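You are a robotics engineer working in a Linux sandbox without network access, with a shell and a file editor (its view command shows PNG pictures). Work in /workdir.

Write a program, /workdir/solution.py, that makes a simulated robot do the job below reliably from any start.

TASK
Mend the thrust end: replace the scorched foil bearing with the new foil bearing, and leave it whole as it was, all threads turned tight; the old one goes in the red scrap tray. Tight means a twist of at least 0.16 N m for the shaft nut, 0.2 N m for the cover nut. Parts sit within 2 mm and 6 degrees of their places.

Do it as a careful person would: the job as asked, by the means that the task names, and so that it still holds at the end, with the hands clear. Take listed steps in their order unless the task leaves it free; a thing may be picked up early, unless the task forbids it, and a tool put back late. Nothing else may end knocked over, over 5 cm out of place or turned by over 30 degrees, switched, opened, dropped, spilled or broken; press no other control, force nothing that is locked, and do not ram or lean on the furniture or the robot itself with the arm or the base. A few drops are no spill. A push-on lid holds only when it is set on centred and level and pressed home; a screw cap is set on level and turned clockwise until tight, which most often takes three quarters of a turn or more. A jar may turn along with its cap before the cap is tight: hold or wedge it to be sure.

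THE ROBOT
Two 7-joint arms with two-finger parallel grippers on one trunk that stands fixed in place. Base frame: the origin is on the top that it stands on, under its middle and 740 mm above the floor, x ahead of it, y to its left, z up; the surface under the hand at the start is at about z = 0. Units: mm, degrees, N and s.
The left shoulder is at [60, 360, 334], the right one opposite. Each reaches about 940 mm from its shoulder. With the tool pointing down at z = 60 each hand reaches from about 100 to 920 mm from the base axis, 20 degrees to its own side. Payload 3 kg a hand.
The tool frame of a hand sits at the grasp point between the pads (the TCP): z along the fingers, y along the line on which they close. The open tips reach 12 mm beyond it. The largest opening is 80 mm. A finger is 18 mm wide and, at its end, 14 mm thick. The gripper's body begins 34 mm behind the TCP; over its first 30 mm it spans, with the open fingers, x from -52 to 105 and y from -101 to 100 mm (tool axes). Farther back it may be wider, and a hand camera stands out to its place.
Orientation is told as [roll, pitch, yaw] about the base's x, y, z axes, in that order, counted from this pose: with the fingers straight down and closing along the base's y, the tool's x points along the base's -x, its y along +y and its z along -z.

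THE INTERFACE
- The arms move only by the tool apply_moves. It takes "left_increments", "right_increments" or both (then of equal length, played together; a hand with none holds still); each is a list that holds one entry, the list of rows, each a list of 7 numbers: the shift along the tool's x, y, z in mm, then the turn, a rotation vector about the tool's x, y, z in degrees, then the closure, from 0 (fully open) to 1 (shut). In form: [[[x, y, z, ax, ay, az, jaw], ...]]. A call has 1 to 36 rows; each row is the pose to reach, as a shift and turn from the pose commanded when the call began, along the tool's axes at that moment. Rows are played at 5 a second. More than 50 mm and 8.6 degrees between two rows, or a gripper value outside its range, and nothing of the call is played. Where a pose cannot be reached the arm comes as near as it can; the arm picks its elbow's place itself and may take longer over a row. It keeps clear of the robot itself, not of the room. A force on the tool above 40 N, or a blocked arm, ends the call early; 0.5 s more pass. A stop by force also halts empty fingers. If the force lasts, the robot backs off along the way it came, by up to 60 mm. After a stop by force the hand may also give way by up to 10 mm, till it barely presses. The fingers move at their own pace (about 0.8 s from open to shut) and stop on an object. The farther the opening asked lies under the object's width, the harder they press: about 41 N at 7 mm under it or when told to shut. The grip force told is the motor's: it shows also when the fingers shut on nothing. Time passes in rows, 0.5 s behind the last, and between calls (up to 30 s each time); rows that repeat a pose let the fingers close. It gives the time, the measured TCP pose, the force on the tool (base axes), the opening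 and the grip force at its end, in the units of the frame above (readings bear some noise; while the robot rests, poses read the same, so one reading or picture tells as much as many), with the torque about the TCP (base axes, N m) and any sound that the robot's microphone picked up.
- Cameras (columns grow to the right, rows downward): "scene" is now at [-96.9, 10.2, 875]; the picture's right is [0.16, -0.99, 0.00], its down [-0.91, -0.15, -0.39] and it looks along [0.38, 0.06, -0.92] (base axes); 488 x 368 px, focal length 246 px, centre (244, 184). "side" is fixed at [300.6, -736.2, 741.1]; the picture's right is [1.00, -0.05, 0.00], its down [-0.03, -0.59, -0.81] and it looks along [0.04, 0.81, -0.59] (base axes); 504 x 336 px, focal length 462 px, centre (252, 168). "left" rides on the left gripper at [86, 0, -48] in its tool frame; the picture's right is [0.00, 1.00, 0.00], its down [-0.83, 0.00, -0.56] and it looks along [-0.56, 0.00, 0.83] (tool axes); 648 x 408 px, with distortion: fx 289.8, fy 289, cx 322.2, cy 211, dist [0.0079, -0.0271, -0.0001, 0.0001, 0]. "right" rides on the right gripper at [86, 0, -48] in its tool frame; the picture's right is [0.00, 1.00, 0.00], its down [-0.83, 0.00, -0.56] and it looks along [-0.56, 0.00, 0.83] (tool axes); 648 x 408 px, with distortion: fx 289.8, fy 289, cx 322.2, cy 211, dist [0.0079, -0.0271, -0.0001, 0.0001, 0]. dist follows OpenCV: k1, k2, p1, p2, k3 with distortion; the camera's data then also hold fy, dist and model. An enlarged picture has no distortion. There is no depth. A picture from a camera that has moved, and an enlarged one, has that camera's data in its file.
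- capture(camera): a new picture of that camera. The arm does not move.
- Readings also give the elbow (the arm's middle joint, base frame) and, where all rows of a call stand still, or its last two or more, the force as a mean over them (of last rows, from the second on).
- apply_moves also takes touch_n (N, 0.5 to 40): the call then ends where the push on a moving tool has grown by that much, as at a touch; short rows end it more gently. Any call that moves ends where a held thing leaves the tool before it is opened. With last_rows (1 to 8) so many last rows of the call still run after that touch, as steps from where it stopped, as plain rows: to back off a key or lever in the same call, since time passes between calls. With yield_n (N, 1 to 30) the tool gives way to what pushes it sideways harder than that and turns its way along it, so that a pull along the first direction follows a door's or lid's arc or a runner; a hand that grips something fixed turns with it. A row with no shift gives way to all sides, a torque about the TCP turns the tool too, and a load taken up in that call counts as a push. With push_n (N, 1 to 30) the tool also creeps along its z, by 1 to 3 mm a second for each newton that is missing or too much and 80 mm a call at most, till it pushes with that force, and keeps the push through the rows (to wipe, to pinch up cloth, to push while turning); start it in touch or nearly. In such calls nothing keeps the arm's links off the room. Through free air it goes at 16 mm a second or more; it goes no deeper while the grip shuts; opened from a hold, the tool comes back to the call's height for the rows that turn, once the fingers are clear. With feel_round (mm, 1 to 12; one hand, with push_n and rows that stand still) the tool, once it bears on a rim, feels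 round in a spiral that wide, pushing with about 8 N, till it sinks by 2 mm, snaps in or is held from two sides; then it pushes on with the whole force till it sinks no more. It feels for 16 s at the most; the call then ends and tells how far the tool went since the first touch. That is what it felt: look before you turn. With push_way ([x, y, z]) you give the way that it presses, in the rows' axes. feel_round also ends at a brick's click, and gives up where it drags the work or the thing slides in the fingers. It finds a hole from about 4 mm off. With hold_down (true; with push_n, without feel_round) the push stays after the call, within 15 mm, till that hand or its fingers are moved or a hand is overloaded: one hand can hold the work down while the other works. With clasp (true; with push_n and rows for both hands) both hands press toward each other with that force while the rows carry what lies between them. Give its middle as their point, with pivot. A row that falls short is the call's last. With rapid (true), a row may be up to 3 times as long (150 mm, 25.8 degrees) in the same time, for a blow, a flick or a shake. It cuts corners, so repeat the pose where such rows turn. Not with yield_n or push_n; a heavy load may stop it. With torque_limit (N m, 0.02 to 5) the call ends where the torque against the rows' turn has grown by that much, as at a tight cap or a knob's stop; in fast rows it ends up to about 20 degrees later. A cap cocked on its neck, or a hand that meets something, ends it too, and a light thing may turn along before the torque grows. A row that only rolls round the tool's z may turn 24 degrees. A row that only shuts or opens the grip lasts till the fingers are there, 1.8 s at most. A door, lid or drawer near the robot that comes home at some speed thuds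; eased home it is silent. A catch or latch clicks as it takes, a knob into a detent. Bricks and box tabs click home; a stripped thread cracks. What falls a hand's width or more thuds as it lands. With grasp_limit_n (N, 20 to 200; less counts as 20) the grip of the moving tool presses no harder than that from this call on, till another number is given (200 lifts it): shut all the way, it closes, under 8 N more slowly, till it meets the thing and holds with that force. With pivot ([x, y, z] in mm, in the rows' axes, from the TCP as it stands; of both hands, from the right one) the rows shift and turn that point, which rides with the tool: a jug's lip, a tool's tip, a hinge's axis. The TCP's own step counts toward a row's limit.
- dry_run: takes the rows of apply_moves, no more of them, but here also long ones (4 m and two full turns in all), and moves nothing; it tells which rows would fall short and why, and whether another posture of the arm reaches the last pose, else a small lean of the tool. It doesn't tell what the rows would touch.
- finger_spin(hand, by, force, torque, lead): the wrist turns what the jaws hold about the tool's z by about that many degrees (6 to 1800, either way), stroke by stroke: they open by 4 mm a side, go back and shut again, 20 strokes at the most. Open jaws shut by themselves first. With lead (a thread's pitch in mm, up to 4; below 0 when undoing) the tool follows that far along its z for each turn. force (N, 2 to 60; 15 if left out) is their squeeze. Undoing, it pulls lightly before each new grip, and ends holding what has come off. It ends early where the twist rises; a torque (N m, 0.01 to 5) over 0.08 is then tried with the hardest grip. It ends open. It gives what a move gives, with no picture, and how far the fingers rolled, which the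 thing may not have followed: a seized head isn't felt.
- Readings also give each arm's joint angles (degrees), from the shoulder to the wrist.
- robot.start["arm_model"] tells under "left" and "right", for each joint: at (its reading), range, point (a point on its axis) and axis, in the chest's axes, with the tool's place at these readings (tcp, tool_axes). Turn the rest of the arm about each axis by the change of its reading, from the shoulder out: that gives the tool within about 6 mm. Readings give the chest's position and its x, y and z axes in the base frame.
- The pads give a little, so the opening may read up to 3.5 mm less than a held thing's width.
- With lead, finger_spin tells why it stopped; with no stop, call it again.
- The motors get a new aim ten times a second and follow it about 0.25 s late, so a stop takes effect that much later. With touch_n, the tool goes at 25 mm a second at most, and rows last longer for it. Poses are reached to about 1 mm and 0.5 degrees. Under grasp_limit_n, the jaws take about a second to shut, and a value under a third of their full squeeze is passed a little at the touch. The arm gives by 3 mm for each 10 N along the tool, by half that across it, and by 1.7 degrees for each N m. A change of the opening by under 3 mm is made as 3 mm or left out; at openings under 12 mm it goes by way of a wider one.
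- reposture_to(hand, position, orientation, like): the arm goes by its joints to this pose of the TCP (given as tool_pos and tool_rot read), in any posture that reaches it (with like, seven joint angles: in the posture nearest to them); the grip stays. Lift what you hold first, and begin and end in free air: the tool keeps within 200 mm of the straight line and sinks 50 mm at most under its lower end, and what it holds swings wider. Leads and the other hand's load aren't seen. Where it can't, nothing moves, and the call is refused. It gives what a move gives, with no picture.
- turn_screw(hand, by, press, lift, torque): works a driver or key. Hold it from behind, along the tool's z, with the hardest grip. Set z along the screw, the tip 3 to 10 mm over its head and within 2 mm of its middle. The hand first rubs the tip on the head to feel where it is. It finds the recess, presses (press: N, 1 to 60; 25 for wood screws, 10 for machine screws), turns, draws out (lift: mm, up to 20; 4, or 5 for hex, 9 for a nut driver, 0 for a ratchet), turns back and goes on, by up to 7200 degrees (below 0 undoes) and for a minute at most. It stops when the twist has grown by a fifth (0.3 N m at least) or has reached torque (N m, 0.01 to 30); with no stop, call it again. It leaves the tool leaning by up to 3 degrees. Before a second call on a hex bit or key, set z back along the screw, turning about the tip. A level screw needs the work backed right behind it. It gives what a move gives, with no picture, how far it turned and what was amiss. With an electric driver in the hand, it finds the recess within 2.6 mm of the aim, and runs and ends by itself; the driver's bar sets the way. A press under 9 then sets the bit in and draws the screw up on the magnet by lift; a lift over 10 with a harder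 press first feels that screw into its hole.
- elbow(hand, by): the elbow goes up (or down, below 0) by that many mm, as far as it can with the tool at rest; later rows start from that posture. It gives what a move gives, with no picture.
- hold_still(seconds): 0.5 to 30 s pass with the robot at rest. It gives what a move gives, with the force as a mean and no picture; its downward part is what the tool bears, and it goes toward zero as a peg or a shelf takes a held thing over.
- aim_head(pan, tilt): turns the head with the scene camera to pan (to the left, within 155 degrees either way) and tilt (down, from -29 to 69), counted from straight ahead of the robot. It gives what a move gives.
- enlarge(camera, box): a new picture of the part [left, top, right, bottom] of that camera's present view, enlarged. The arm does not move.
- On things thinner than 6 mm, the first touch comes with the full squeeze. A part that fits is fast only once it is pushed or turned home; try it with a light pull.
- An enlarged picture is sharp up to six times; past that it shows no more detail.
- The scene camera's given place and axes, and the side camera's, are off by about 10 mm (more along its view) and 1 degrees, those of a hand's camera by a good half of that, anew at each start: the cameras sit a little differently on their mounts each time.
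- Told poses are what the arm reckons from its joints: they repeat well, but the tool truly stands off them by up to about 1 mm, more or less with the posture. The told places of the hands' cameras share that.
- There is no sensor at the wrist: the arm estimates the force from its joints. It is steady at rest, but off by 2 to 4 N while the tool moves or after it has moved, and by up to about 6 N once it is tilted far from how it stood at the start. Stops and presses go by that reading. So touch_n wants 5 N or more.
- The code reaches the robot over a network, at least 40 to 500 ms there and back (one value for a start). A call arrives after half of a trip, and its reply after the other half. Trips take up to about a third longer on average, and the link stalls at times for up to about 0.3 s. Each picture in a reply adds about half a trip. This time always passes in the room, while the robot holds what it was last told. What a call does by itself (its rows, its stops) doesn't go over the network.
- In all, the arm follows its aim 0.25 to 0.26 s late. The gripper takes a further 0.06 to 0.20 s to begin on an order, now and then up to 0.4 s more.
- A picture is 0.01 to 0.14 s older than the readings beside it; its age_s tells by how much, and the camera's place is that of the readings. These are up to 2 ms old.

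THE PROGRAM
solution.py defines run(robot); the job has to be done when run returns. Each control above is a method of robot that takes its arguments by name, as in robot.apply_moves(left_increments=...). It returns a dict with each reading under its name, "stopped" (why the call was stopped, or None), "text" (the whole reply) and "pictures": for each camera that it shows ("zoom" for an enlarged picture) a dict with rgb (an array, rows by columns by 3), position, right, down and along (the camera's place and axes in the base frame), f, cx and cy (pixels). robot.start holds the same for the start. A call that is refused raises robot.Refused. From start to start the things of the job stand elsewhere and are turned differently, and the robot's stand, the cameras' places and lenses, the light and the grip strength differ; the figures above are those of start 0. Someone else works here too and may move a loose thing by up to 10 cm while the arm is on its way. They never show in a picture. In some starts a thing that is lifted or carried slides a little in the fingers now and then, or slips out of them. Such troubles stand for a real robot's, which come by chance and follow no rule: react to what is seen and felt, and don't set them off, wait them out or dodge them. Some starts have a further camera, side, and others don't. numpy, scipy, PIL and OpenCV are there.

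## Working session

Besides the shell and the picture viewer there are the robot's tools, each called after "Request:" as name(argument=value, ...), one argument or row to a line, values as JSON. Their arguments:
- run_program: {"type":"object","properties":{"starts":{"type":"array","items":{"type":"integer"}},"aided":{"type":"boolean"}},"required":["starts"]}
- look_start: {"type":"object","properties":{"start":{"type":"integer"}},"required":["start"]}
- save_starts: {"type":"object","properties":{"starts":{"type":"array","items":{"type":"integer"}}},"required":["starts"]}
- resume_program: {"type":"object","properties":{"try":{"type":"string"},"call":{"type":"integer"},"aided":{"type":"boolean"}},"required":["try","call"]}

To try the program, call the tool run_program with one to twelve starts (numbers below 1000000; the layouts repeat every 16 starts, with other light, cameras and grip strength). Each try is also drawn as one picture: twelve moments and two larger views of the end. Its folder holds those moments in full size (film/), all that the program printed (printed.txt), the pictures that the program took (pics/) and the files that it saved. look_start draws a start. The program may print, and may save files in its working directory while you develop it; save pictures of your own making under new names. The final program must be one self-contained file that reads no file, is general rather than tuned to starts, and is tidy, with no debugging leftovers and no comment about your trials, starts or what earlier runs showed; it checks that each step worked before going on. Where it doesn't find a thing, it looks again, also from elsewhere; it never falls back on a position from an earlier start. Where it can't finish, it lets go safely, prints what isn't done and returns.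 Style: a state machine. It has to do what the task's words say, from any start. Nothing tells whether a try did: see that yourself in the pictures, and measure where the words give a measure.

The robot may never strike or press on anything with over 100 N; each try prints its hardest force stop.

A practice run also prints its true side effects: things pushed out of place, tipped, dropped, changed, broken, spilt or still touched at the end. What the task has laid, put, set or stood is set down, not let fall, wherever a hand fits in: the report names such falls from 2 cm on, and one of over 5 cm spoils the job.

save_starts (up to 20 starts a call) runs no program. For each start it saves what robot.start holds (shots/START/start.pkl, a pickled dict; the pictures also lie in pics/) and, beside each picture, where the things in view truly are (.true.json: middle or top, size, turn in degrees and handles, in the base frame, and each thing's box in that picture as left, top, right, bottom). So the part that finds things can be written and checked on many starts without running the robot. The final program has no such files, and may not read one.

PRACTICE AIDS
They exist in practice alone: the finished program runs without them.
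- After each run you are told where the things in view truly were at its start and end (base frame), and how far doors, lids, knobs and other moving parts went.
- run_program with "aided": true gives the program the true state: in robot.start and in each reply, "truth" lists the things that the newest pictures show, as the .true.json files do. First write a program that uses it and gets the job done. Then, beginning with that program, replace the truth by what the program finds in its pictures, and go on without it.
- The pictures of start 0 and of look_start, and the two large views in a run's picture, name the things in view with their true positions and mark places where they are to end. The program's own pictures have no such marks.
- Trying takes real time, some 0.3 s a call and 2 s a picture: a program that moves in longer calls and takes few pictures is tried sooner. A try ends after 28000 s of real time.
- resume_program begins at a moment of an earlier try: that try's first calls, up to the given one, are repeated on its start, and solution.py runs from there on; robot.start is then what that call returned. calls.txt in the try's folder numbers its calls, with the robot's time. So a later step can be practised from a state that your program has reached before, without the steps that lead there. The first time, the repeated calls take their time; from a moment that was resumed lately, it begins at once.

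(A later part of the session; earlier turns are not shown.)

```bash
cd /workdir; cat dev/src/50_room.py
```

```text
# ------------------------------------------------------------------ what stands where, and ways round it

HOME, PERCHED, HELD = "in its seat", "on its post, but not home", "in the hand"
LOOSE, SCRAPPED, LOST = "lying loose", "in the scrap tray", "not found"
ON_POST = (HOME, PERCHED)
THREAD_LENGTH, THREAD_PITCH = 7.0, 1.0


class Grip(NamedTuple):
    height: float       # of the grasp point over the part's foot
    width: float        # of the fingers on the part
    opening: float      # of the fingers clear of it


class Part:
    """A part of the job.

    seat: its foot in the fixture's frame; entry: the foot's height where it first meets its post;
    grips: how to take it upright, then other ways for when it has tumbled; twist: how tight a nut has to be.
    A held part is `askew` if it may not sit straight in the fingers.
    """

    def __init__(self, name, shape, seat, entry, grips, twist=None, status=HOME):
        self.name, self.shape, self.seat, self.entry = name, shape, np.array(seat, float), entry
        self.grips, self.grip, self.twist, self.status = grips, grips[0], twist, status
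        self.frame, self.in_hand, self.askew = None, None, False
        self.rest = self.seat[2] + (THREAD_LENGTH if twist else 0)

    @property
    def cloud(self):
        return self.frame.outward(self.shape.points)


def block(frame, half, top):
    return frame.outward(lattice([-half[0], half[0]], [-half[1], half[1]], [0, top]))


def distance_to_segment(points, a, b):
    along = np.clip((points - a) @ (b - a) / ((b - a) @ (b - a)), 0, 1)
    return np.linalg.norm(points - a - along[..., None] * (b - a), axis=-1)


class Room:
    """The bench as known so far. It judges hand poses by the room they leave and finds the ways between them."""

    def __init__(self, arms, head, parts):
        self.parts = parts
        self.fixture = self.tray = self.easel = None
        self.bare = np.zeros(BENCH_SHAPE, bool)
        self.unknown = np.full(BENCH_SHAPE, TALLEST, np.float32)
        self.robot_parts = [(np.zeros(3), 100 * UP, 55), (100 * UP, np.array(head, float), 30)]
        for arm in arms:
            foot = arm.shoulder * [1, 1, 0]
            self.robot_parts += [(foot, arm.shoulder + 40 * UP, 65), (foot + [0, 0, 45], foot + [-70, 0, 45], 92)]
        self.by_robot = self.robot_gap(CELLS) < 75

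    def robot_gap(self, points):
        return np.min([distance_to_segment(points, a, b) - radius for a, b, radius in self.robot_parts], 0)

    def survey(self, views):
        """Map the bare top and all that stands on it beside the things of the job."""
        known = [block(part.frame, [part.shape.radius + 3] * 2, part.shape.height) for part in self.loose_parts()]
        if self.tray:
            known.append(block(self.tray, TRAY_HALF + 4, TRAY_RIM))
        if self.fixture:
            known.append(np.vstack([*self.fixture_clouds(), block(self.fixture, (68, 35), FIXTURE_TOP)]))
        self.bare, self.unknown = carve(views, known)
        self.unknown[self.by_robot | (CELLS[..., 0] < 30)] = 0
        self.easel = easel_in(views)
        if self.easel:
            slack, local = 5 if self.fixture else 25, self.easel.inward(CELLS)[..., :2]
            card = np.minimum((local[..., 0] + EASEL_HALF[0] + slack) / EASEL_LEAN, 1) * (EASEL_TOP + 5)
            self.unknown = np.maximum(self.unknown, card * (abs(local) < EASEL_HALF + slack).all(-1), dtype=np.float32)

    def fixture_clouds(self):
        """Point clouds round the housing and round its plate."""
        housing = np.vstack([arc(HOUSING_RADIUS + 3, z) for z in (PLATE_TOP, HOUSING_TOP)])
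        return [self.fixture.outward(housing), block(self.fixture, [PLATE_HALF + 2] * 2, PLATE_TOP + 5)]

    def in_tray(self, points, border=0):
        return (abs(self.tray.inward(points)[..., :2]) < TRAY_HALF - border).all(-1)

    def loose_parts(self):
        return [part for part in self.parts if part.status in (LOOSE, SCRAPPED)]

    def heights(self, without=None):
        heights = self.unknown.copy()

        def rise(where, z):
            heights[where] = np.maximum(heights[where], z)

        if self.fixture:
            x, y, _ = np.moveaxis(abs(self.fixture.inward(CELLS)), -1, 0)
            rise(np.maximum(x, y) < PLATE_HALF, PLATE_TOP)
            rise(np.hypot(x - PLATE_HALF + 13, y - PLATE_HALF + 13) < 10, PLATE_TOP + 9)
            rise(np.hypot(x, y) < HOUSING_RADIUS, HOUSING_TOP)
            rise(np.hypot(x, y) < 8, SHAFT_TOP)
            rise(np.hypot(x - STUD_OFFSET, y) < 4, STUD_TOP)
        if self.tray:
            rise(self.in_tray(CELLS, -2) & ~self.in_tray(CELLS, 7), TRAY_RIM)
        for part in self.parts:
            if part is not without and part.frame and part.status not in (HELD, LOST):
                cells, levels = np.column_stack(cell_of(part.cloud)[::-1]).astype(np.int32), np.round(part.cloud[:, 2])
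                for z in np.unique(levels):
                    rise(cv2.fillConvexPoly(np.zeros(BENCH_SHAPE, np.uint8), cv2.convexHull(cells[levels >= z]), 1) > 0, z)
        return heights

    def margins(self, body, above, without):
        """For each pose's body, the largest of MARGINS by which it clears all that stands higher than `above`."""
        heights, cells = self.heights(without), cell_of(body)
        margins = np.zeros(len(body))
        for margin in MARGINS:
            under = cv2.dilate(heights, disc(margin / CELL))[cells]
            margins[((body[..., 2] > under + 2) | (under <= above + 1)).all(1)] = margin
        return margins

    def clear_heights(self, arm, poses):
        """For each pose, the height of the grasp point at which the arm passes over everything."""
        body = arm.body(poses, max(arm.opening, arm.width))
        under = cv2.dilate(self.heights(), disc(15 / CELL))[cell_of(body)]
        return (under - body[..., 2]).max(1) + poses[:, 2] + 18

    def route(self, arm, goal):
        """Straight up, across on a taut line over all that is in the way, and straight down to the goal."""
        if gap(arm.aim, goal) < 4 and abs(arm.aim[3:] - goal[3:]).max() < 3:
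            return [at_height(goal, max(goal[2], arm.aim[2])), goal]
        poses = np.array([arm.aim] + arm.path(arm.aim, [goal], 15, 8))
        poses[:, 2] = np.maximum(poses[:, 2], self.clear_heights(arm, poses))
        corners = [0]
        while corners[-1] < len(poses) - 1:
            ahead = np.arange(corners[-1] + 1, len(poses))
            corners.append(ahead[np.argmax((poses[ahead, 2] - poses[corners[-1], 2] - 0.5) / (ahead - corners[-1]))])
        return [poses[0], *poses[corners], poses[-1], goal]

    def choose(self, arm, poses, costs, opening, above=0.0, without=None, tries=30):
        """The best of the poses that leaves room round the hand and that the arm can get to from above, or None."""
        body = arm.body(poses, opening)
        margins, stretch = self.margins(body, above, without), arm.stretch(poses)
        costs = (costs + np.interp(margins, (3, 10, 30), (60, 22, 0)) + 0.03 * abs(poses[:, 3] - arm.aim[3])
                 + 0.7 * np.maximum(65 - self.robot_gap(body[:, ::5]).min(1), 0)
                 + np.maximum(215 - stretch, 0) + np.maximum(stretch - 690, 0))
        costs[(margins == 0) | (stretch < 185) | (stretch > 730) | (body[..., 2].min(1) < -1)] = np.inf
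        for _ in range(tries):
            best = costs.argmin()
            if np.isinf(costs[best]):
                break
            pose = poses[best]
            if arm.reaches(self.route(arm, at_height(pose, pose[2] + 90)) + [pose]):
                return pose
            costs[(abs(poses - pose) <= [20, 20, 20, 12, 7, 7]).all(1)] += 15
            costs[best] = np.inf
        return None

    def free_spots(self, part, arms, saved_for=None):
        """Bare places to stand a part on: near the fixture, with room to work, and well within reach of these arms.

        The best place for the part `saved_for` is left free.
        """
        cells, radius = CELLS[::4, ::4], part.shape.radius
        room, headroom = (CELL * cv2.distanceTransform(free.astype(np.uint8), cv2.DIST_L2, 5)[::4, ::4]
                          for free in (self.bare, self.unknown < 45))
        good = (room > radius + 20) & (gap(cells, self.fixture.place) > 130 + radius) & (self.robot_gap(cells) > 120)
        good &= gap(cells, self.tray.place) > 110 + radius
        taken = [(other, other.frame.place) for other in self.loose_parts()]
        taken += zip([saved_for], self.free_spots(saved_for, arms)) if saved_for else []
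        for other, place in taken:
            good &= gap(cells, place) > radius + other.shape.radius + 45
        costs = (gap(cells, self.fixture.place) + 1.5 * np.maximum(radius + 120 - headroom, 0)
                 + np.maximum(radius + 60 - room, 0) + 3 * np.maximum(radius + 180 - self.robot_gap(cells), 0))
        for arm in arms:
            good &= (gap(cells, arm.shoulder) > 280) & (gap(cells, arm.shoulder) < 620)
            costs += 1.5 * np.maximum(335 - gap(cells, arm.shoulder), 0)
        while good.any():
            place = cells[good][costs[good].argmin()]
            good &= gap(cells, place) > 45
            yield place

    def is_bare(self, view, place, carried):
        """Whether a wide view from the hand that carries a part still shows the bare top round a place."""
        top = view.colours()["top"]
        shown = 1 - view.covered([*view.fingers(), (view.tool @ carried.in_hand).outward(carried.shape.points)])
        seen = view.sample(cv2.erode(shown, disc(8)), CELLS) > 0.9
        seen &= gap(CELLS, place) < carried.shape.radius + 25
        covered = seen & (view.sample(top, CELLS) < 0.5)
        if covered.sum() * CELL ** 2 < 250:
            return True
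        self.bare &= ~covered
        return False

    def hints(self, view, part):
        """Places where a wide view shows something that may be the lost part, the likeliest first."""
        colours, fixture, shape = view.colours(), self.fixture, part.shape
        on_housing = gap(CELLS, fixture.place) < HOUSING_RADIUS
        on_plate = (abs(fixture.inward(CELLS)[..., :2]) < PLATE_HALF).all(-1)
        on_bench = np.where(self.bare | self.in_tray(CELLS), 1, 0.6) * (~on_plate & (self.unknown < 45))
        standing = [other for other in self.parts if other.status not in (HELD, LOST)]
        known = view.fingers() + [other.cloud for other in standing]
        easel = [self.easel.outward(easel_points(5))] if self.easel else []
        grounds = [(0, np.maximum(colours["top"], colours["red"]), on_bench, known + self.fixture_clouds() + easel),
                   (PLATE_TOP, colours["metal"] * colours["dark"], on_plate & ~on_housing, known + self.fixture_clouds()[:1]),
                   (HOUSING_TOP, colours["metal"] * colours["pale"], on_housing, known)]
        if any(other.shape is COVER and other.status == HOME for other in standing):
            grounds.append((FLANGE_TOP, colours["blue"], on_housing & (gap(CELLS, fixture.place) > 22), view.fingers()))
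        found = []
        for level, ground, where, others in grounds:
            strange = (1 - ground) * (1 - cv2.dilate(view.covered(others), disc(2)))
            score = ring_mean(view.sample(strange, CELLS + level * UP + shape.middle), 0, min(shape.radius, 40))
            score *= standing_out(view, ground, level, shape.radius + 10) * where
            score *= 0.5 + 0.5 * np.exp(-gap(CELLS, part.frame.place) / 200)
            found += [(place + (level or TRAY_FLOOR * self.in_tray(place, 8)) * UP, value)
                      for place, value in peaks([score], shape.radius + 15, 3)]
        return [place for place, _ in sorted(found, key=lambda hint: -hint[1])[:5]]
```

```bash
cd /workdir; sed -n 1,330p dev/src/60_job.py
```

```text
# ------------------------------------------------------------------ the job

SURVEY_POSES = [pose_at((420, -300, 420), 0), pose_at((420, -300, 420), 100), pose_at((560, -40, 400), 180),
                pose_at((420, 60, 420), 190), pose_at((380, 200, 420), -45)]
FURTHER_POSES = [pose_at((380, 200, 400), 120), pose_at((330, -60, 400), 160),
                 pose_at((580, -150, 400), 60), pose_at((400, -520, 400), -90)]
WAIST = 5.0                 # how far beyond the grasp point a part's gripped band lies
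LOW_THINGS = 15.0           # up to this height the map can't tell how high a thing is
STUD_SIDESTEP = 40.0        # yaw from the line of the studs at which the hand passes between them
MOST_STROKES = 24
MOST_TROUBLES = 5           # for one step on one part
MOST_STEPS = 150


class State(Enum):
    SURVEY = auto()
    CALIBRATE = auto()
    MAP = auto()
    PLAN = auto()
    UNSCREW = auto()
    LIFT_OFF = auto()
    STOW = auto()
    SCRAP = auto()
    FETCH = auto()
    SEAT = auto()
    TIGHTEN = auto()
    SEARCH = auto()
    INSPECT = auto()
    RECOVER = auto()
    GIVE_UP = auto()
    RETIRE = auto()
    DONE = auto()


class Job:
    """The state machine. Each state is a method that returns the next state, or raises Trouble.

    The right arm does the work; the left one only fetches or scraps where the right one can't reach.
    """

    def __init__(self, robot):
        self.robot = robot
        self.right, self.left = self.arms = Arm(robot, "right"), Arm(robot, "left")
        nut_grips, bearing_grips = [Grip(14.5, 25, 34)], [Grip(30.5, 49, 62)]
        self.nuts = [Part(f"{side} cover nut", COVER_NUT, (x, 0, FLANGE_TOP), STUD_TOP, nut_grips, twist=0.2)
                     for side, x in (("right", STUD_OFFSET), ("left", -STUD_OFFSET))]
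        cover_grips = [Grip(73, 25.5, 42), Grip(80, 25.5, 42), Grip(18, 65.5, WIDEST), Grip(32, 65.5, WIDEST)]
        self.cover = Part("cover", COVER, (0, 0, HOUSING_TOP), 97, cover_grips)
        self.shaft_nut = Part("shaft nut", SHAFT_NUT, (0, 0, 104), SHAFT_TOP, nut_grips, twist=0.16)
        self.runner = Part("runner", RUNNER, (0, 0, 84), SHAFT_TOP, [Grip(20.5, 23.5, 40), Grip(8, 53, 66)])
        self.old = Part("scorched bearing", OLD_BEARING, (0, 0, 54), SHAFT_TOP, bearing_grips)
        self.new = Part("new bearing", NEW_BEARING, (0, 0, 54), SHAFT_TOP, bearing_grips, status=LOST)
        self.strip_order = [*self.nuts, self.cover, self.shaft_nut, self.runner, self.old]
        self.build_order = [self.new, self.runner, self.shaft_nut, self.cover, *self.nuts]
        self.room = Room(self.arms, robot.start["pictures"]["scene"]["position"], [*self.strip_order, self.new])
        self.arm, self.scrapper, self.part = self.right, self.right, None
        self.views, self.outlooks = [], SURVEY_POSES + FURTHER_POSES
        self.cover_places = []
        self.troubles, self.resume = Counter(), State.SURVEY

    def run(self):
        state = State.SURVEY
        for _ in range(MOST_STEPS):
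            if state is State.DONE:
                return
            state = self.step(state)
        self.step(self.step(State.GIVE_UP))

    def step(self, state):
        try:
            return getattr(self, state.name.lower())()
        except (Trouble, self.robot.Refused) as trouble:
            print(f"{state.name.lower()}{f' ({self.part.name})' if self.part else ''}: {trouble}")
            if state in (State.GIVE_UP, State.RETIRE):
                return State.RETIRE if state is State.GIVE_UP else State.DONE
            if state is not State.RECOVER:
                self.resume = state if state in (State.SURVEY, State.CALIBRATE, State.MAP) else State.PLAN
            self.troubles[state, self.part] += 1
            return State.RECOVER if self.troubles[state, self.part] < MOST_TROUBLES else State.GIVE_UP

    # ---- states: finding things

    def survey(self):
        self.use(self.right)
        self.look_round(len(SURVEY_POSES))
        self.cover_places = spot(self.views, COVER, HOUSING_TOP)
        if not self.cover_places:
            raise Trouble("the thrust end is not in sight")
        return State.CALIBRATE

    def calibrate(self):
        if not self.cover_places:
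            return State.SURVEY
        arm, place = self.arm, self.cover_places.pop(0)
        self.room.survey(self.views)
        self.travel(pose_at(place + 220 * UP, arm.middle_yaw(place)))
        frame, score = fit([arm.look(place + 60 * UP, 110)], COVER, COVER.postures(place, [0]), [28, 28, 0, 0, 0, 10])
        if score < FAIR_MATCH:
            raise Trouble("what was spotted is not the cover")
        fixture = frame.turned(180 * (frame.yaw > 0)) @ Frame(-self.cover.seat)
        features = [(part.shape, Frame(part.seat)) for part in (self.cover, *self.nuts)]
        self.room.fixture = self.calibrate_on(fixture, features, 135, 85)
        for part in self.strip_order:
            part.frame = self.seat_of(part)
        self.views = [view.remounted(arm.mount) for view in self.views]
        return State.MAP

    def map(self):
        if self.troubles[State.MAP, None]:
            self.look_round(2)
        self.room.tray = tray_in(self.views)
        if self.room.tray is None:
            raise Trouble("the red scrap tray is not in sight")
        for place in spot(self.views, NEW_BEARING):
            nearest = sorted(self.views, key=lambda view: (not view.shows(place, 20), view.pixel_size(place)))[:2]
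            frame, score = fit(nearest, NEW_BEARING, [Frame(place)], [10, 10, 0, 0, 0, 0])
            if score > FAIR_MATCH:
                self.new.frame, self.new.status = frame, LOOSE
                self.room.survey(self.views)
                return State.PLAN
        raise Trouble("the new bearing is not in sight")

    def search(self):
        part, arm = self.part, self.use(self.right)
        arm.set_opening(part.grip.opening)
        place, seat = part.frame.place * [1, 1, 0], self.seat_of(part)
        frame, score = self.look_at_post(part) if gap(place, seat.place) < 40 else (None, 0)
        near = [pose_at(place + 280 * UP + 60 * direction(yaw + 180), yaw)
                for yaw in arm.middle_yaw(place) + np.array([0.0, 120, -120])]
        for pose in [] if score > SURE_MATCH else near if score > GOOD_MATCH else near + self.outlooks:
            if self.try_travel(pose) and self.pick_out(part, arm.look()):
                return State.PLAN
        if score < GOOD_MATCH:
            raise Trouble("it is nowhere to be seen")
        self.note_on_post(part, frame.place if gap(frame.place, seat.place) > 2 else seat.place, frame.place[2])
        return State.PLAN

    def plan(self):
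        stripping = self.old.status in ON_POST
        for self.part in self.room.parts:
            if self.part.status == LOST:
                return State.SEARCH
            if self.part.status == HELD:
                if self.part is self.old:
                    return State.SCRAP
                return State.STOW if stripping or self.part.askew or self.arm is self.left else State.SEAT
        if stripping:
            for self.part in self.strip_order:
                if self.part.status in ON_POST:
                    return State.UNSCREW if self.part.twist else State.LIFT_OFF
                if gap(self.part.frame.place, self.room.fixture.place) < HOUSING_RADIUS + 10:
                    return State.FETCH
        for self.part in (self.old, *self.build_order):
            if self.part.status == LOOSE:
                return State.FETCH
            if self.part.status == PERCHED:
                return State.TIGHTEN if self.part.twist else State.LIFT_OFF
        return State.INSPECT

    # ---- states: taking apart

    def unscrew(self):
        nut, arm = self.part, self.use(self.right)
        first, last = self.straddle(nut, 1)
        lead, rise = (last - first) / 360 * THREAD_PITCH, np.inf
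        for _ in range(MOST_STROKES):
            foot = nut.frame.place[2]
            arm.roll(0, last, arm.aim[2] + lead)
            if not arm.holds(nut):
                raise Trouble(f"the fingers shut to {arm.width:.0f} mm")
            if (foot + lead > nut.rest - 0.6 or rise < 0.3 * lead) and self.pulls_free(nut):
                self.draw_off(nut, Frame((*nut.frame.place[:2], arm.pose[2] - nut.grip.height)))
                return State.PLAN
            arm.roll(nut.grip.opening, first, foot + lead + nut.grip.height)
            rise = self.see_on_post(nut, foot + lead, 3) - foot
        raise Trouble("it does not come off")

    def lift_off(self):
        part, arm = self.part, self.use(self.right)
        place = part.frame.outward(part.grip.height * UP)
        poses = np.array([pose_at(place, yaw) for yaw in self.yaws_on_post(part)])
        pose = self.room.choose(arm, poses, 0, part.grip.opening, FIXTURE_TOP)
        if pose is None:
            raise Trouble("the hand can't get at it")
        arm.set_opening(part.grip.opening)
        self.travel(at_height(pose, max(pose[2] + 25, SHAFT_TOP + 22)))
        self.see_on_post(part, part.frame.place[2], 3)
        self.shut_on(part, at_height(pose, part.frame.place[2] + part.grip.height))
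        self.draw_off(part, part.frame)
        return State.PLAN

    def stow(self):
        """Put the held part on a free place, as near to upright as the hand can turn it."""
        part, arm = self.part, self.arm
        shared = self.arms if arm is self.left or part is self.old else [arm]
        saved_for = self.cover if part in self.nuts and self.cover.status in ON_POST else None
        for tries, place in zip(range(16), self.room.free_spots(part, shared, saved_for)):
            poses, tilts = self.layings(part, place, PITCHES if part.askew else [0])
            unrest = part.shape.unrest(tilts)
            costs = np.where(unrest < unrest.min() + 12 + 2 * tries, 3 * unrest + 0.3 * np.hypot(*poses.T[4:]), np.inf)
            pose = self.room.choose(arm, poses, costs, part.grip.opening, tries=6)
            if pose is not None:
                self.travel(at_height(pose, pose[2] + 45))
                if self.room.is_bare(arm.look(), place, part):
                    self.lower_and_let_go(part, pose, part.grip.opening)
                    return State.PLAN
        raise Trouble("there is no free place for it")

    def scrap(self):
        part, room = self.part, self.room
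        pose = self.tray_pose(part)
        if pose is not None:
            self.travel(at_height(pose, pose[2] + 100))
            room.tray = self.find_tray()
            if gap(room.tray.place, self.arm.aim) > 45 or self.arm.aim[2] > pose[2] + 110:
                return State.SCRAP
            pose = self.tray_pose(part)
        if pose is None:
            self.scrapper = self.left if self.arm is self.right else self.right
            return State.STOW
        self.lower_and_let_go(part, pose, part.grip.width + 8)
        return State.PLAN

    # ---- states: building up

    def fetch(self):
        part, shape = self.part, self.part.shape
        first = self.scrapper if part is self.old else self.right
        for arm in (first, self.left if first is self.right else self.right):
            self.use(arm)
            pose = self.grasp_pose(part)
            if pose is not None:
                break
        else:
            raise Trouble("neither hand can get at it")
        if not arm.calibrated:
            part.frame = self.calibrate_on(part.frame, [(shape, Frame((0, 0, 0)))], shape.height, 70)
            return State.FETCH
        arm.set_opening(part.grip.opening)
        planned = part.frame
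        for height, span in ((90, 14), (25, 4)):
            self.travel(at_height(pose, part.cloud[:, 2].max() + height))
            if not self.see_loose(part, span):
                return State.PLAN
            if gap(part.frame.place, planned.place) > 8 or slant(part.frame.axes[:, 2] @ planned.axes) > 8:
                return State.FETCH
            poses = self.graspings(part, PITCHES)
            pose = poses[abs(poses[:, 3:] - pose[3:]).sum(1).argmin()]
        arm.move(at_height(pose, arm.aim[2]))
        self.shut_on(part, pose)
        self.take_up(part, part.frame)
        arm.slide_to(arm.aim[2] + 15, 5)
        return State.PLAN

    def seat(self):
        part, arm = self.part, self.arm
        yaws = self.yaws_on_post(part)
        pose = self.room.choose(arm, self.seatings(part, yaws), 0, part.grip.opening, FIXTURE_TOP)
        if pose is None:
            raise Trouble("the hand can't bring it to its post")
        self.travel(at_height(pose, pose[2] + max(part.entry, SHAFT_TOP) - part.rest + 16))
        if not self.check_grip(part) and not self.troubles[State.SEAT, part]:
            raise Trouble("it does not sit straight in the fingers")
        poses = self.seatings(part, yaws)
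        pose = poses[abs(poses[:, 3] - arm.aim[3]).argmin()]
        arm.move(at_height(pose, arm.aim[2]), at_height(pose, pose[2] + part.entry - part.rest + 5))
        if (abs(arm.pose - arm.aim) > PLAY).any() or gap(arm.aim, pose) > 0.3:
            arm.move(at_height(pose, arm.aim[2]))
        self.push_home(part)
        arm.load = None
        self.note_on_post(part, self.seat_of(part).place, part.rest)
        arm.set_opening(part.grip.opening)
        if not part.twist:
            arm.slide_to(arm.aim[2] + 25, 8)
        if self.see_on_post(part, part.rest + 2, 6) > part.rest + 2.5:
            raise Trouble(f"it stands {part.frame.place[2] - part.rest:.1f} mm too high")
        return State.PLAN

    def tighten(self):
        nut, arm = self.part, self.use(self.right)
        first, last = self.straddle(nut, -1)
        lead, stalls = (first - last) / 360 * THREAD_PITCH, 0
        for _ in range(MOST_STROKES):
            foot = nut.frame.place[2]
            press = 2.0 if foot > nut.rest - 1.5 else 0.0
            arm.roll(0, last, arm.aim[2] - lead - press)
            twist = arm.twist
            if not arm.holds(nut):
                raise Trouble(f"the fingers shut to {arm.width:.0f} mm")
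            arm.roll(nut.grip.opening, first, max(foot - lead, nut.seat[2]) + nut.grip.height)
            twist -= arm.twist
            stalls = stalls + 1 if foot - self.see_on_post(nut, foot - lead, 3) < 0.5 * lead else 0
            if stalls and nut.frame.place[2] < nut.seat[2] + 1.5 and (twist > nut.twist or stalls > 2):
                nut.status = HOME
                return State.PLAN
            if stalls > 3:
                print(f"the {nut.name} does not go down its thread")
                self.troubles[State.TIGHTEN, nut] += 1
                return State.UNSCREW if self.troubles[State.TIGHTEN, nut] < MOST_TROUBLES else State.GIVE_UP
        raise Trouble("it does not get tight")

    def inspect(self):
        arm, place = self.use(self.right), self.room.fixture.place
        self.part = None
        self.travel(pose_at(place + 240 * UP, self.room.fixture.yaw + 90))
        view = arm.look(place + 130 * UP, 80)
        for part in (self.cover, *self.nuts):
            frame, score = fit([view], part.shape, [self.seat_of(part)], [0, 1.2, 5, 0, 0, 0], arm.tool.axes)
            if score < FAIR_MATCH or abs(frame.place[2] - part.seat[2]) > 2:
                self.part = part
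                raise Trouble("it is not seen in its seat")
        return State.RETIRE

    # ---- states: trouble and ending

    def recover(self):
        arm, part = self.arm, self.part
        arm.read(self.robot.hold_still(seconds=0.5))
        if arm.load is not None and arm.holds(arm.load):
            arm.load.askew = True
        elif part is not None:
            if arm.load is not None:
                part.frame, arm.load = Frame(arm.tool.place, part.frame.axes), None
            part.status = LOST
            arm.set_opening(min(max(part.grip.opening, arm.width + 6), WIDEST))
        self.rise()
        return self.resume

    def give_up(self):
        if self.arm.load is not None and self.arm.holds(self.arm.load):
```

```bash
cd /workdir; sed -n 331,660p dev/src/60_job.py
```

```text
            self.part = self.arm.load
            self.stow()
        return State.RETIRE

    def retire(self):
        undone = [f"the {part.name} is {part.status}" for part in self.build_order if part.status != HOME]
        if self.old.status != SCRAPPED:
            undone.insert(0, f"the {self.old.name} is {self.old.status}")
        print("Not done: " + "; ".join(undone) + "." if undone else "The bearing is replaced and all threads are tight.")
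        arm = self.arm
        if arm.load is not None and arm.holds(arm.load):
            arm.feel_down(arm.load.grip.height - 5, 2.5)
        arm.load = None
        arm.set_opening(min(max(arm.opening, arm.width + 8), WIDEST))
        self.rise(60)
        return State.DONE

    # ---- getting about

    def use(self, arm):
        """Make this the working arm, with the other one parked out of its way."""
        other = self.left if arm is self.right else self.right
        if not other.parked:
            self.arm = other
            self.travel(other.rest)
        self.arm, arm.parked, other.parked = arm, False, True
        return arm

    def travel(self, pose):
        self.arm.move(*self.room.route(self.arm, pose))

    def try_travel(self, pose):
        """Go to a pose, or higher where it is not clear. False if it is out of reach."""
        pose = at_height(pose, max(pose[2], self.room.clear_heights(self.arm, pose[None])[0]))
        reached = self.arm.reaches(self.room.route(self.arm, pose))
        if reached:
            self.travel(pose)
        return reached

    def rise(self, more=0.0):
        arm = self.arm
        arm.slide_to(max(self.room.clear_heights(arm, arm.aim[None])[0] + more, arm.aim[2] + 1), 12)

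    def seat_of(self, part):
        return self.room.fixture @ Frame(part.seat)

    def yaws_on_post(self, part):
        """The yaws at which a part is brought to its post or taken from it."""
        middle = self.arm.middle_yaw(self.seat_of(part).place)
        if part.twist:
            return middle + np.arange(ROLL_RANGE, 0, -30)
        sidesteps = [0] if part is self.cover else [-STUD_SIDESTEP, STUD_SIDESTEP]
        yaws = self.room.fixture.yaw + lattice(180.0 * np.arange(-2, 4), sidesteps).sum(1)
        return yaws[abs(yaws - middle) < ROLL_RANGE]

    def seatings(self, part, yaws):
        """Tool poses that bring the held part to rest on its post, at each of the yaws."""
        rest = Frame((*self.seat_of(part).place[:2], part.rest))
        return np.array([pose_of(rest.turned(yaw) @ part.in_hand.inverse(), yaw) for yaw in yaws])

    def layings(self, part, place, pitches):
        """Tool poses that lay the held part on a place, and how far from upright it then is."""
        poses = self.arm.stances(place, pitches)
        axes = tool_axes(poses)
        poses[:, :2] -= (axes @ part.in_hand.outward(part.shape.middle))[:, :2]
        poses[:, 2] -= (np.vstack([part.in_hand.outward(part.shape.points), FINGERTIPS]) @ axes[:, 2].T).min(0)
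        return poses, slant(axes @ part.in_hand.axes[:, 2])

    def graspings(self, part, pitches):
        """Tool poses at which the fingers close across a loose part."""
        axis = part.frame.axes[:, 2]
        poses = self.arm.stances(part.frame.outward((part.grip.height - WAIST) * UP), pitches, heading(axis))
        axes = tool_axes(poses)
        poses[:, :3] -= WAIST * axes[:, :, 2]
        poses[:, 2] = np.maximum(poses[:, 2], part.cloud[:, 2].min() + 1.2 - (FINGERTIPS @ axes[:, 2].T).min(0))
        return poses[abs(axes[:, :, 1] @ axis) < 0.36]

    def grasp_costs(self, part, poses):
        """How far each grasp is from square on the part, and from one that can stand it upright."""
        axis, solid = part.frame.axes[:, 2] @ tool_axes(poses), part.frame.outward(part.shape.solid)
        tilts = slant(axis @ tool_axes(self.arm.stances(poses[0, :3], PITCHES)[:len(PITCHES)]).transpose(0, 2, 1))
        costs = 3 * part.shape.unrest(tilts).min(0) + 0.5 * np.hypot(*poses.T[4:]) + 230 * abs(axis[:, 1])
        if not part.shape.is_round and part.frame.tilt < 6:
            costs += abs((poses[:, 3] - part.frame.yaw + 90) % 180 - 90)
        return np.where([hand_meets(pose, part.grip.opening, solid) for pose in poses], np.inf, costs)

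    def tray_pose(self, part):
        """The best way to stand the held part in the tray: upright in its middle, else aside or leaning."""
        tray = self.room.tray
        places = tray.outward(lattice([-25, 0, 25], [-22, 0, 22], [TRAY_FLOOR]))
        poses, tilts = map(np.concatenate, zip(*(self.layings(part, place, [-20, -10, 0, 10, 20]) for place in places)))
        return self.room.choose(self.arm, poses, gap(poses, tray.place) + tilts, part.grip.width + 8, tries=80)

    def grasp_pose(self, part):
        """Pick the grip and pose to take a loose part: from straight above if it can, else with the hand pitched."""
        ways = []
        for part.grip in part.grips:
            poses = self.graspings(part, PITCHES)
            ways.append((part.grip, poses, self.grasp_costs(part, poses)))
        grip, poses, costs = ways[0]
        plain = [(grip, poses, np.where(poses[:, 4:].any(1), np.inf, costs))] if part.frame.tilt < 6 else []
        for above in part.cloud[:, 2].min() + np.array([0, LOW_THINGS]):
            for part.grip, poses, costs in plain + sorted(ways, key=lambda way: way[2].min()):
                pose = self.room.choose(self.arm, poses, costs, part.grip.opening, above, part)
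                if pose is not None:
                    return pose
        return None

    # ---- looking

    def look_round(self, count):
        """Add wide views from the next outlooks."""
        for pose in self.outlooks[:count]:
            if self.try_travel(pose):
                self.views.append(self.arm.look())
        self.outlooks = self.outlooks[count:] + self.outlooks[:count]

    def calibrate_on(self, anchor, features, top, radius):
        """Calibrate the hand's camera on things that stand round `anchor`; returns where that truly is."""
        arm, views = self.arm, []
        middle, target = arm.middle_yaw(anchor.place), anchor.outward(top * UP)
        for yaw, aside, height in ((130, 0, 120), (60, 45, 75), (0, 0, 135), (-60, -45, 75), (-130, 0, 100), (-20, 25, 60)):
            if self.try_travel(pose_at(target + aside * direction(anchor.yaw) + height * UP, middle + yaw)):
                views.append(arm.look(target, radius))
        mount, anchor, miss = calibrate(views, anchor, features, arm.mount)
        if miss > 0.4:
            raise Trouble("the views from the hand do not agree")
        arm.mount, arm.calibrated = mount, True
        return anchor

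    def find_tray(self):
        """Look for the tray from here, then from the outlooks."""
        view = self.arm.look()
        for _ in self.outlooks:
            tray = tray_in([view])
            if tray is not None:
                return tray
            self.look_round(1)
            view = self.views[-1]
        raise Trouble("the red scrap tray is not in sight")

    def look_at_post(self, part):
        """Look from two sides for a lost part anywhere on its post; returns the best frame and its match."""
        arm, seat, views = self.arm, self.seat_of(part), []
        reach = (part.entry - part.seat[2]) / 2 + 2
        guess = seat @ Frame((reach - 2) * UP)
        for aside in (-70, 70):
            self.travel(pose_at((*seat.place[:2], 205), arm.middle_yaw(seat.place) + aside))
            views.append(arm.look(guess.outward(part.shape.height * UP), part.shape.radius + reach))
        frame, score = fit(views, part.shape, [guess], [8, 8, reach, 0, 0, 0])
        return best_of([(frame, score), fit(views, part.shape, [frame], [4, 4, 4, 10, 10, 0])])

    def see_on_post(self, part, foot, reach):
        """Measure and return the height of a part's foot on its post, which is within `reach` of `foot`."""
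        guess = Frame((*part.frame.place[:2], foot), part.frame.axes)
        view = self.arm.look(guess.outward(part.shape.height * UP), part.shape.radius + reach + 4)
        frame, score = fit([view], part.shape, [guess], [0, 1.2, reach, 0, 0, 0], self.arm.tool.axes)
        if score < FAIR_MATCH:
            raise Trouble("it is not seen on its post")
        self.note_on_post(part, guess.place, frame.place[2])
        return frame.place[2]

    def note_on_post(self, part, place, foot):
        part.frame, part.grip = Frame((*place[:2], foot), self.room.fixture.axes), part.grips[0]
        seated = np.linalg.norm(part.frame.place - self.seat_of(part).place) < 1.7
        part.status = HOME if seated and not part.twist else PERCHED

    def see_loose(self, part, span):
        """Look for a loose part within `span` of its place. True if it is there; else it is lost."""
        shape = part.shape
        view = self.arm.look(part.frame.outward(shape.middle), shape.radius + span + 12)
        spin = 0 if shape.is_round and not 6 < part.frame.tilt < 174 else min(span, 10)
        frame, score = fit([view], shape, [part.frame], [span, span, 0, 0, 0, spin])
        if score < FAIR_MATCH:
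            print(f"the {part.name} is not where it was")
            part.status = LOST
        else:
            self.note_loose(part, frame)
        return part.status != LOST

    def note_loose(self, part, frame):
        scrapped = part is self.old and self.room.in_tray(frame.outward(part.shape.middle), 10)
        part.frame, part.status = frame, SCRAPPED if scrapped else LOOSE

    def pick_out(self, part, view):
        """Look closely at what a wide view hints at, in all the ways a lost part may lie. True if it is found."""
        arm, shape, sightings = self.arm, part.shape, []
        span = max(14, 0.45 * shape.radius)
        for place in self.room.hints(view, part):
            close = arm.look(place + shape.middle, shape.radius + span + 8)
            frame, score = fit_lying([close], shape, place, span)
            sightings.append(((close, at_height(frame.outward(shape.middle), place[2])), score))
            if score > SURE_MATCH:
                break
        if not sightings or best_of(sightings)[1] < FAIR_MATCH:
            return False
        (close, place), _ = best_of(sightings)
        views, aside = [close], -100 * np.sign(arm.aim[3] - arm.middle_yaw(place) + 0.1)
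        if self.try_travel(pose_at(place + (shape.height + 110) * UP, arm.aim[3] + aside)):
            views.append(arm.look(place + shape.middle, shape.radius + span + 8))
        frame, score = fit_lying(views, shape, place, 8)
        if score < SURE_MATCH and len(views) > 1:
            propped, rival = fit(views, shape, shape.postures(place + 4 * UP, range(10, 180, 20)), [12, 12, 8, 10, 10, 10])
            frame, score = best_of([(frame, score), (propped, rival - PROPPED_HANDICAP)])
        if score > GOOD_MATCH:
            self.note_loose(part, frame)
        return score > GOOD_MATCH

    def check_grip(self, part):
        """See how far the held part has slid or turned in the fingers. False if it is not seen straight in them."""
        arm, shape = self.arm, part.shape
        guess = arm.tool @ part.in_hand
        view = arm.look(guess.outward(shape.height * UP), shape.radius + 10)
        yaws, spin = ([0], 0) if shape.is_round else (range(-80, 100, 20), 10)
        frame, score = fit([view], shape, [guess.turned(yaw) for yaw in yaws], [0, 0.5, 9, 0, 0, spin], arm.tool.axes)
        if score > FAIR_MATCH:
            seen = arm.tool.inverse() @ frame
            part.in_hand = Frame(seen.place * UP, seen.axes)
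        return score > FAIR_MATCH

    # ---- handling

    def shut_on(self, part, pose):
        """Go down round the part from right above it, and grip it."""
        arm = self.arm
        if arm.feel_down(pose[2], 2.5):
            raise Trouble("the fingers met something on the way down")
        arm.set_opening(0)
        if not arm.holds(part):
            raise Trouble(f"the fingers shut to {arm.width:.0f} mm")

    def take_up(self, part, frame):
        """Note that the gripped part, last seen at `frame`, goes with the hand from now on."""
        arm = self.arm
        part.in_hand, part.askew = arm.tool.inverse() @ frame, max(frame.tilt, np.hypot(*arm.aim[4:])) > 6
        part.askew |= part.grip is not part.grips[0]
        if not part.askew:
            yaw = 0 if part.shape.is_round else (frame.yaw - arm.pose[3] + 90) % 180 - 90
            part.in_hand = Frame(part.in_hand.place * UP, TOOL_DOWN).turned(yaw)
        part.status, arm.load = HELD, part

    def draw_off(self, part, frame):
        """Pull a gripped part up its post until it is clear."""
        arm = self.arm
        self.take_up(part, frame)
        top = arm.aim[2] + max(part.entry, SHAFT_TOP) - frame.place[2] + 8
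        if part is self.old:
            arm.slide_to(arm.aim[2] + 20)
        arm.slide_to(top, 5)
        if not arm.holds(part):
            raise Trouble("it stayed behind")

    def straddle(self, nut, sense):
        """Put the open fingers round a nut; returns the yaws between which to turn it (1: off, -1: on)."""
        arm, place = self.arm, nut.frame.outward(nut.grip.height * UP)
        middle = arm.middle_yaw(place)
        if gap(arm.aim, place) > 3 or arm.aim[2] > place[2] + 8:
            arm.set_opening(nut.grip.opening)
            self.travel(pose_at(place + 25 * UP, middle - 0.6 * sense * ROLL_RANGE))
            self.see_on_post(nut, nut.frame.place[2], 4)
            place = nut.frame.outward(nut.grip.height * UP)
            arm.move(pose_at(place + 23 * UP, arm.aim[3]))
            if arm.feel_down(place[2], 2.5):
                raise Trouble("the fingers met something on the way down")
        else:
            arm.move(pose_at(place, arm.aim[3]))
        ends = []
        for way in (-sense, sense):
            yaws = (middle + way * angle for angle in np.arange(ROLL_RANGE, 0, -30))
            ends.append(next((yaw for yaw in yaws if arm.reaches([pose_at(place, yaw)])), middle))
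        if ends[0] == ends[1]:
            raise Trouble("the wrist can't turn there")
        arm.roll(nut.grip.opening, ends[0], place[2])
        return ends

    def pulls_free(self, nut):
        """Try the gripped nut with a light pull."""
        arm = self.arm
        z, force = arm.aim[2], arm.force[2]
        arm.slide_to(z + 4.5)
        if force - arm.force[2] < 6.5 and arm.pose[2] > z + 2 and arm.holds(nut):
            return True
        arm.slide_to(z)
        return False

    def push_home(self, part):
        """Lower the held part on its post until it bears on its seat, easing it on where it catches."""
        arm, near = self.arm, 2.0 if part.twist else 1.2

        def proud():
            return (arm.tool @ part.in_hand).place[2] - part.rest

        for push, may_twist in ((14, True), (12, False), (26, True), (18, False), (0, False)):
            if not arm.feel_down(arm.aim[2] - proud() - 7):
                raise Trouble("it met nothing on its post")
            if proud() > near:
                self.check_grip(part)
            if proud() < near:
                return
            if may_twist and part.shape.is_round and not part.twist:
                arm.play([arm.aim + [0, 0, 0, yaw, 0, 0] for yaw in (8, 0, -8, 0) * 4], push_n=push)
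            elif push:
                arm.play([arm.aim] * 2, push_n=min(push, 12) if part.twist else push, feel_round=3)
        raise Trouble(f"it catches {proud():.0f} mm above its seat")

    def lower_and_let_go(self, part, pose, opening):
        """Set the held part down at a pose, feeling for the last of the way, and see where it stays."""
        arm = self.arm
        self.travel(at_height(pose, pose[2] + 14))
        if not arm.feel_down(pose[2] - 12):
            raise Trouble("it met nothing to stand on")
        frame = arm.tool @ part.in_hand
        place = at_height(frame.place, TRAY_FLOOR * self.room.in_tray(frame.place))
        arm.load, part.status, part.frame = None, LOST, Frame(place).turned(frame.yaw)
        arm.set_opening(opening)
        arm.slide_to(arm.aim[2] + 50, 15)
        if not part.askew:
            self.see_loose(part, 10)


def run(robot):
    Job(robot).run()
```

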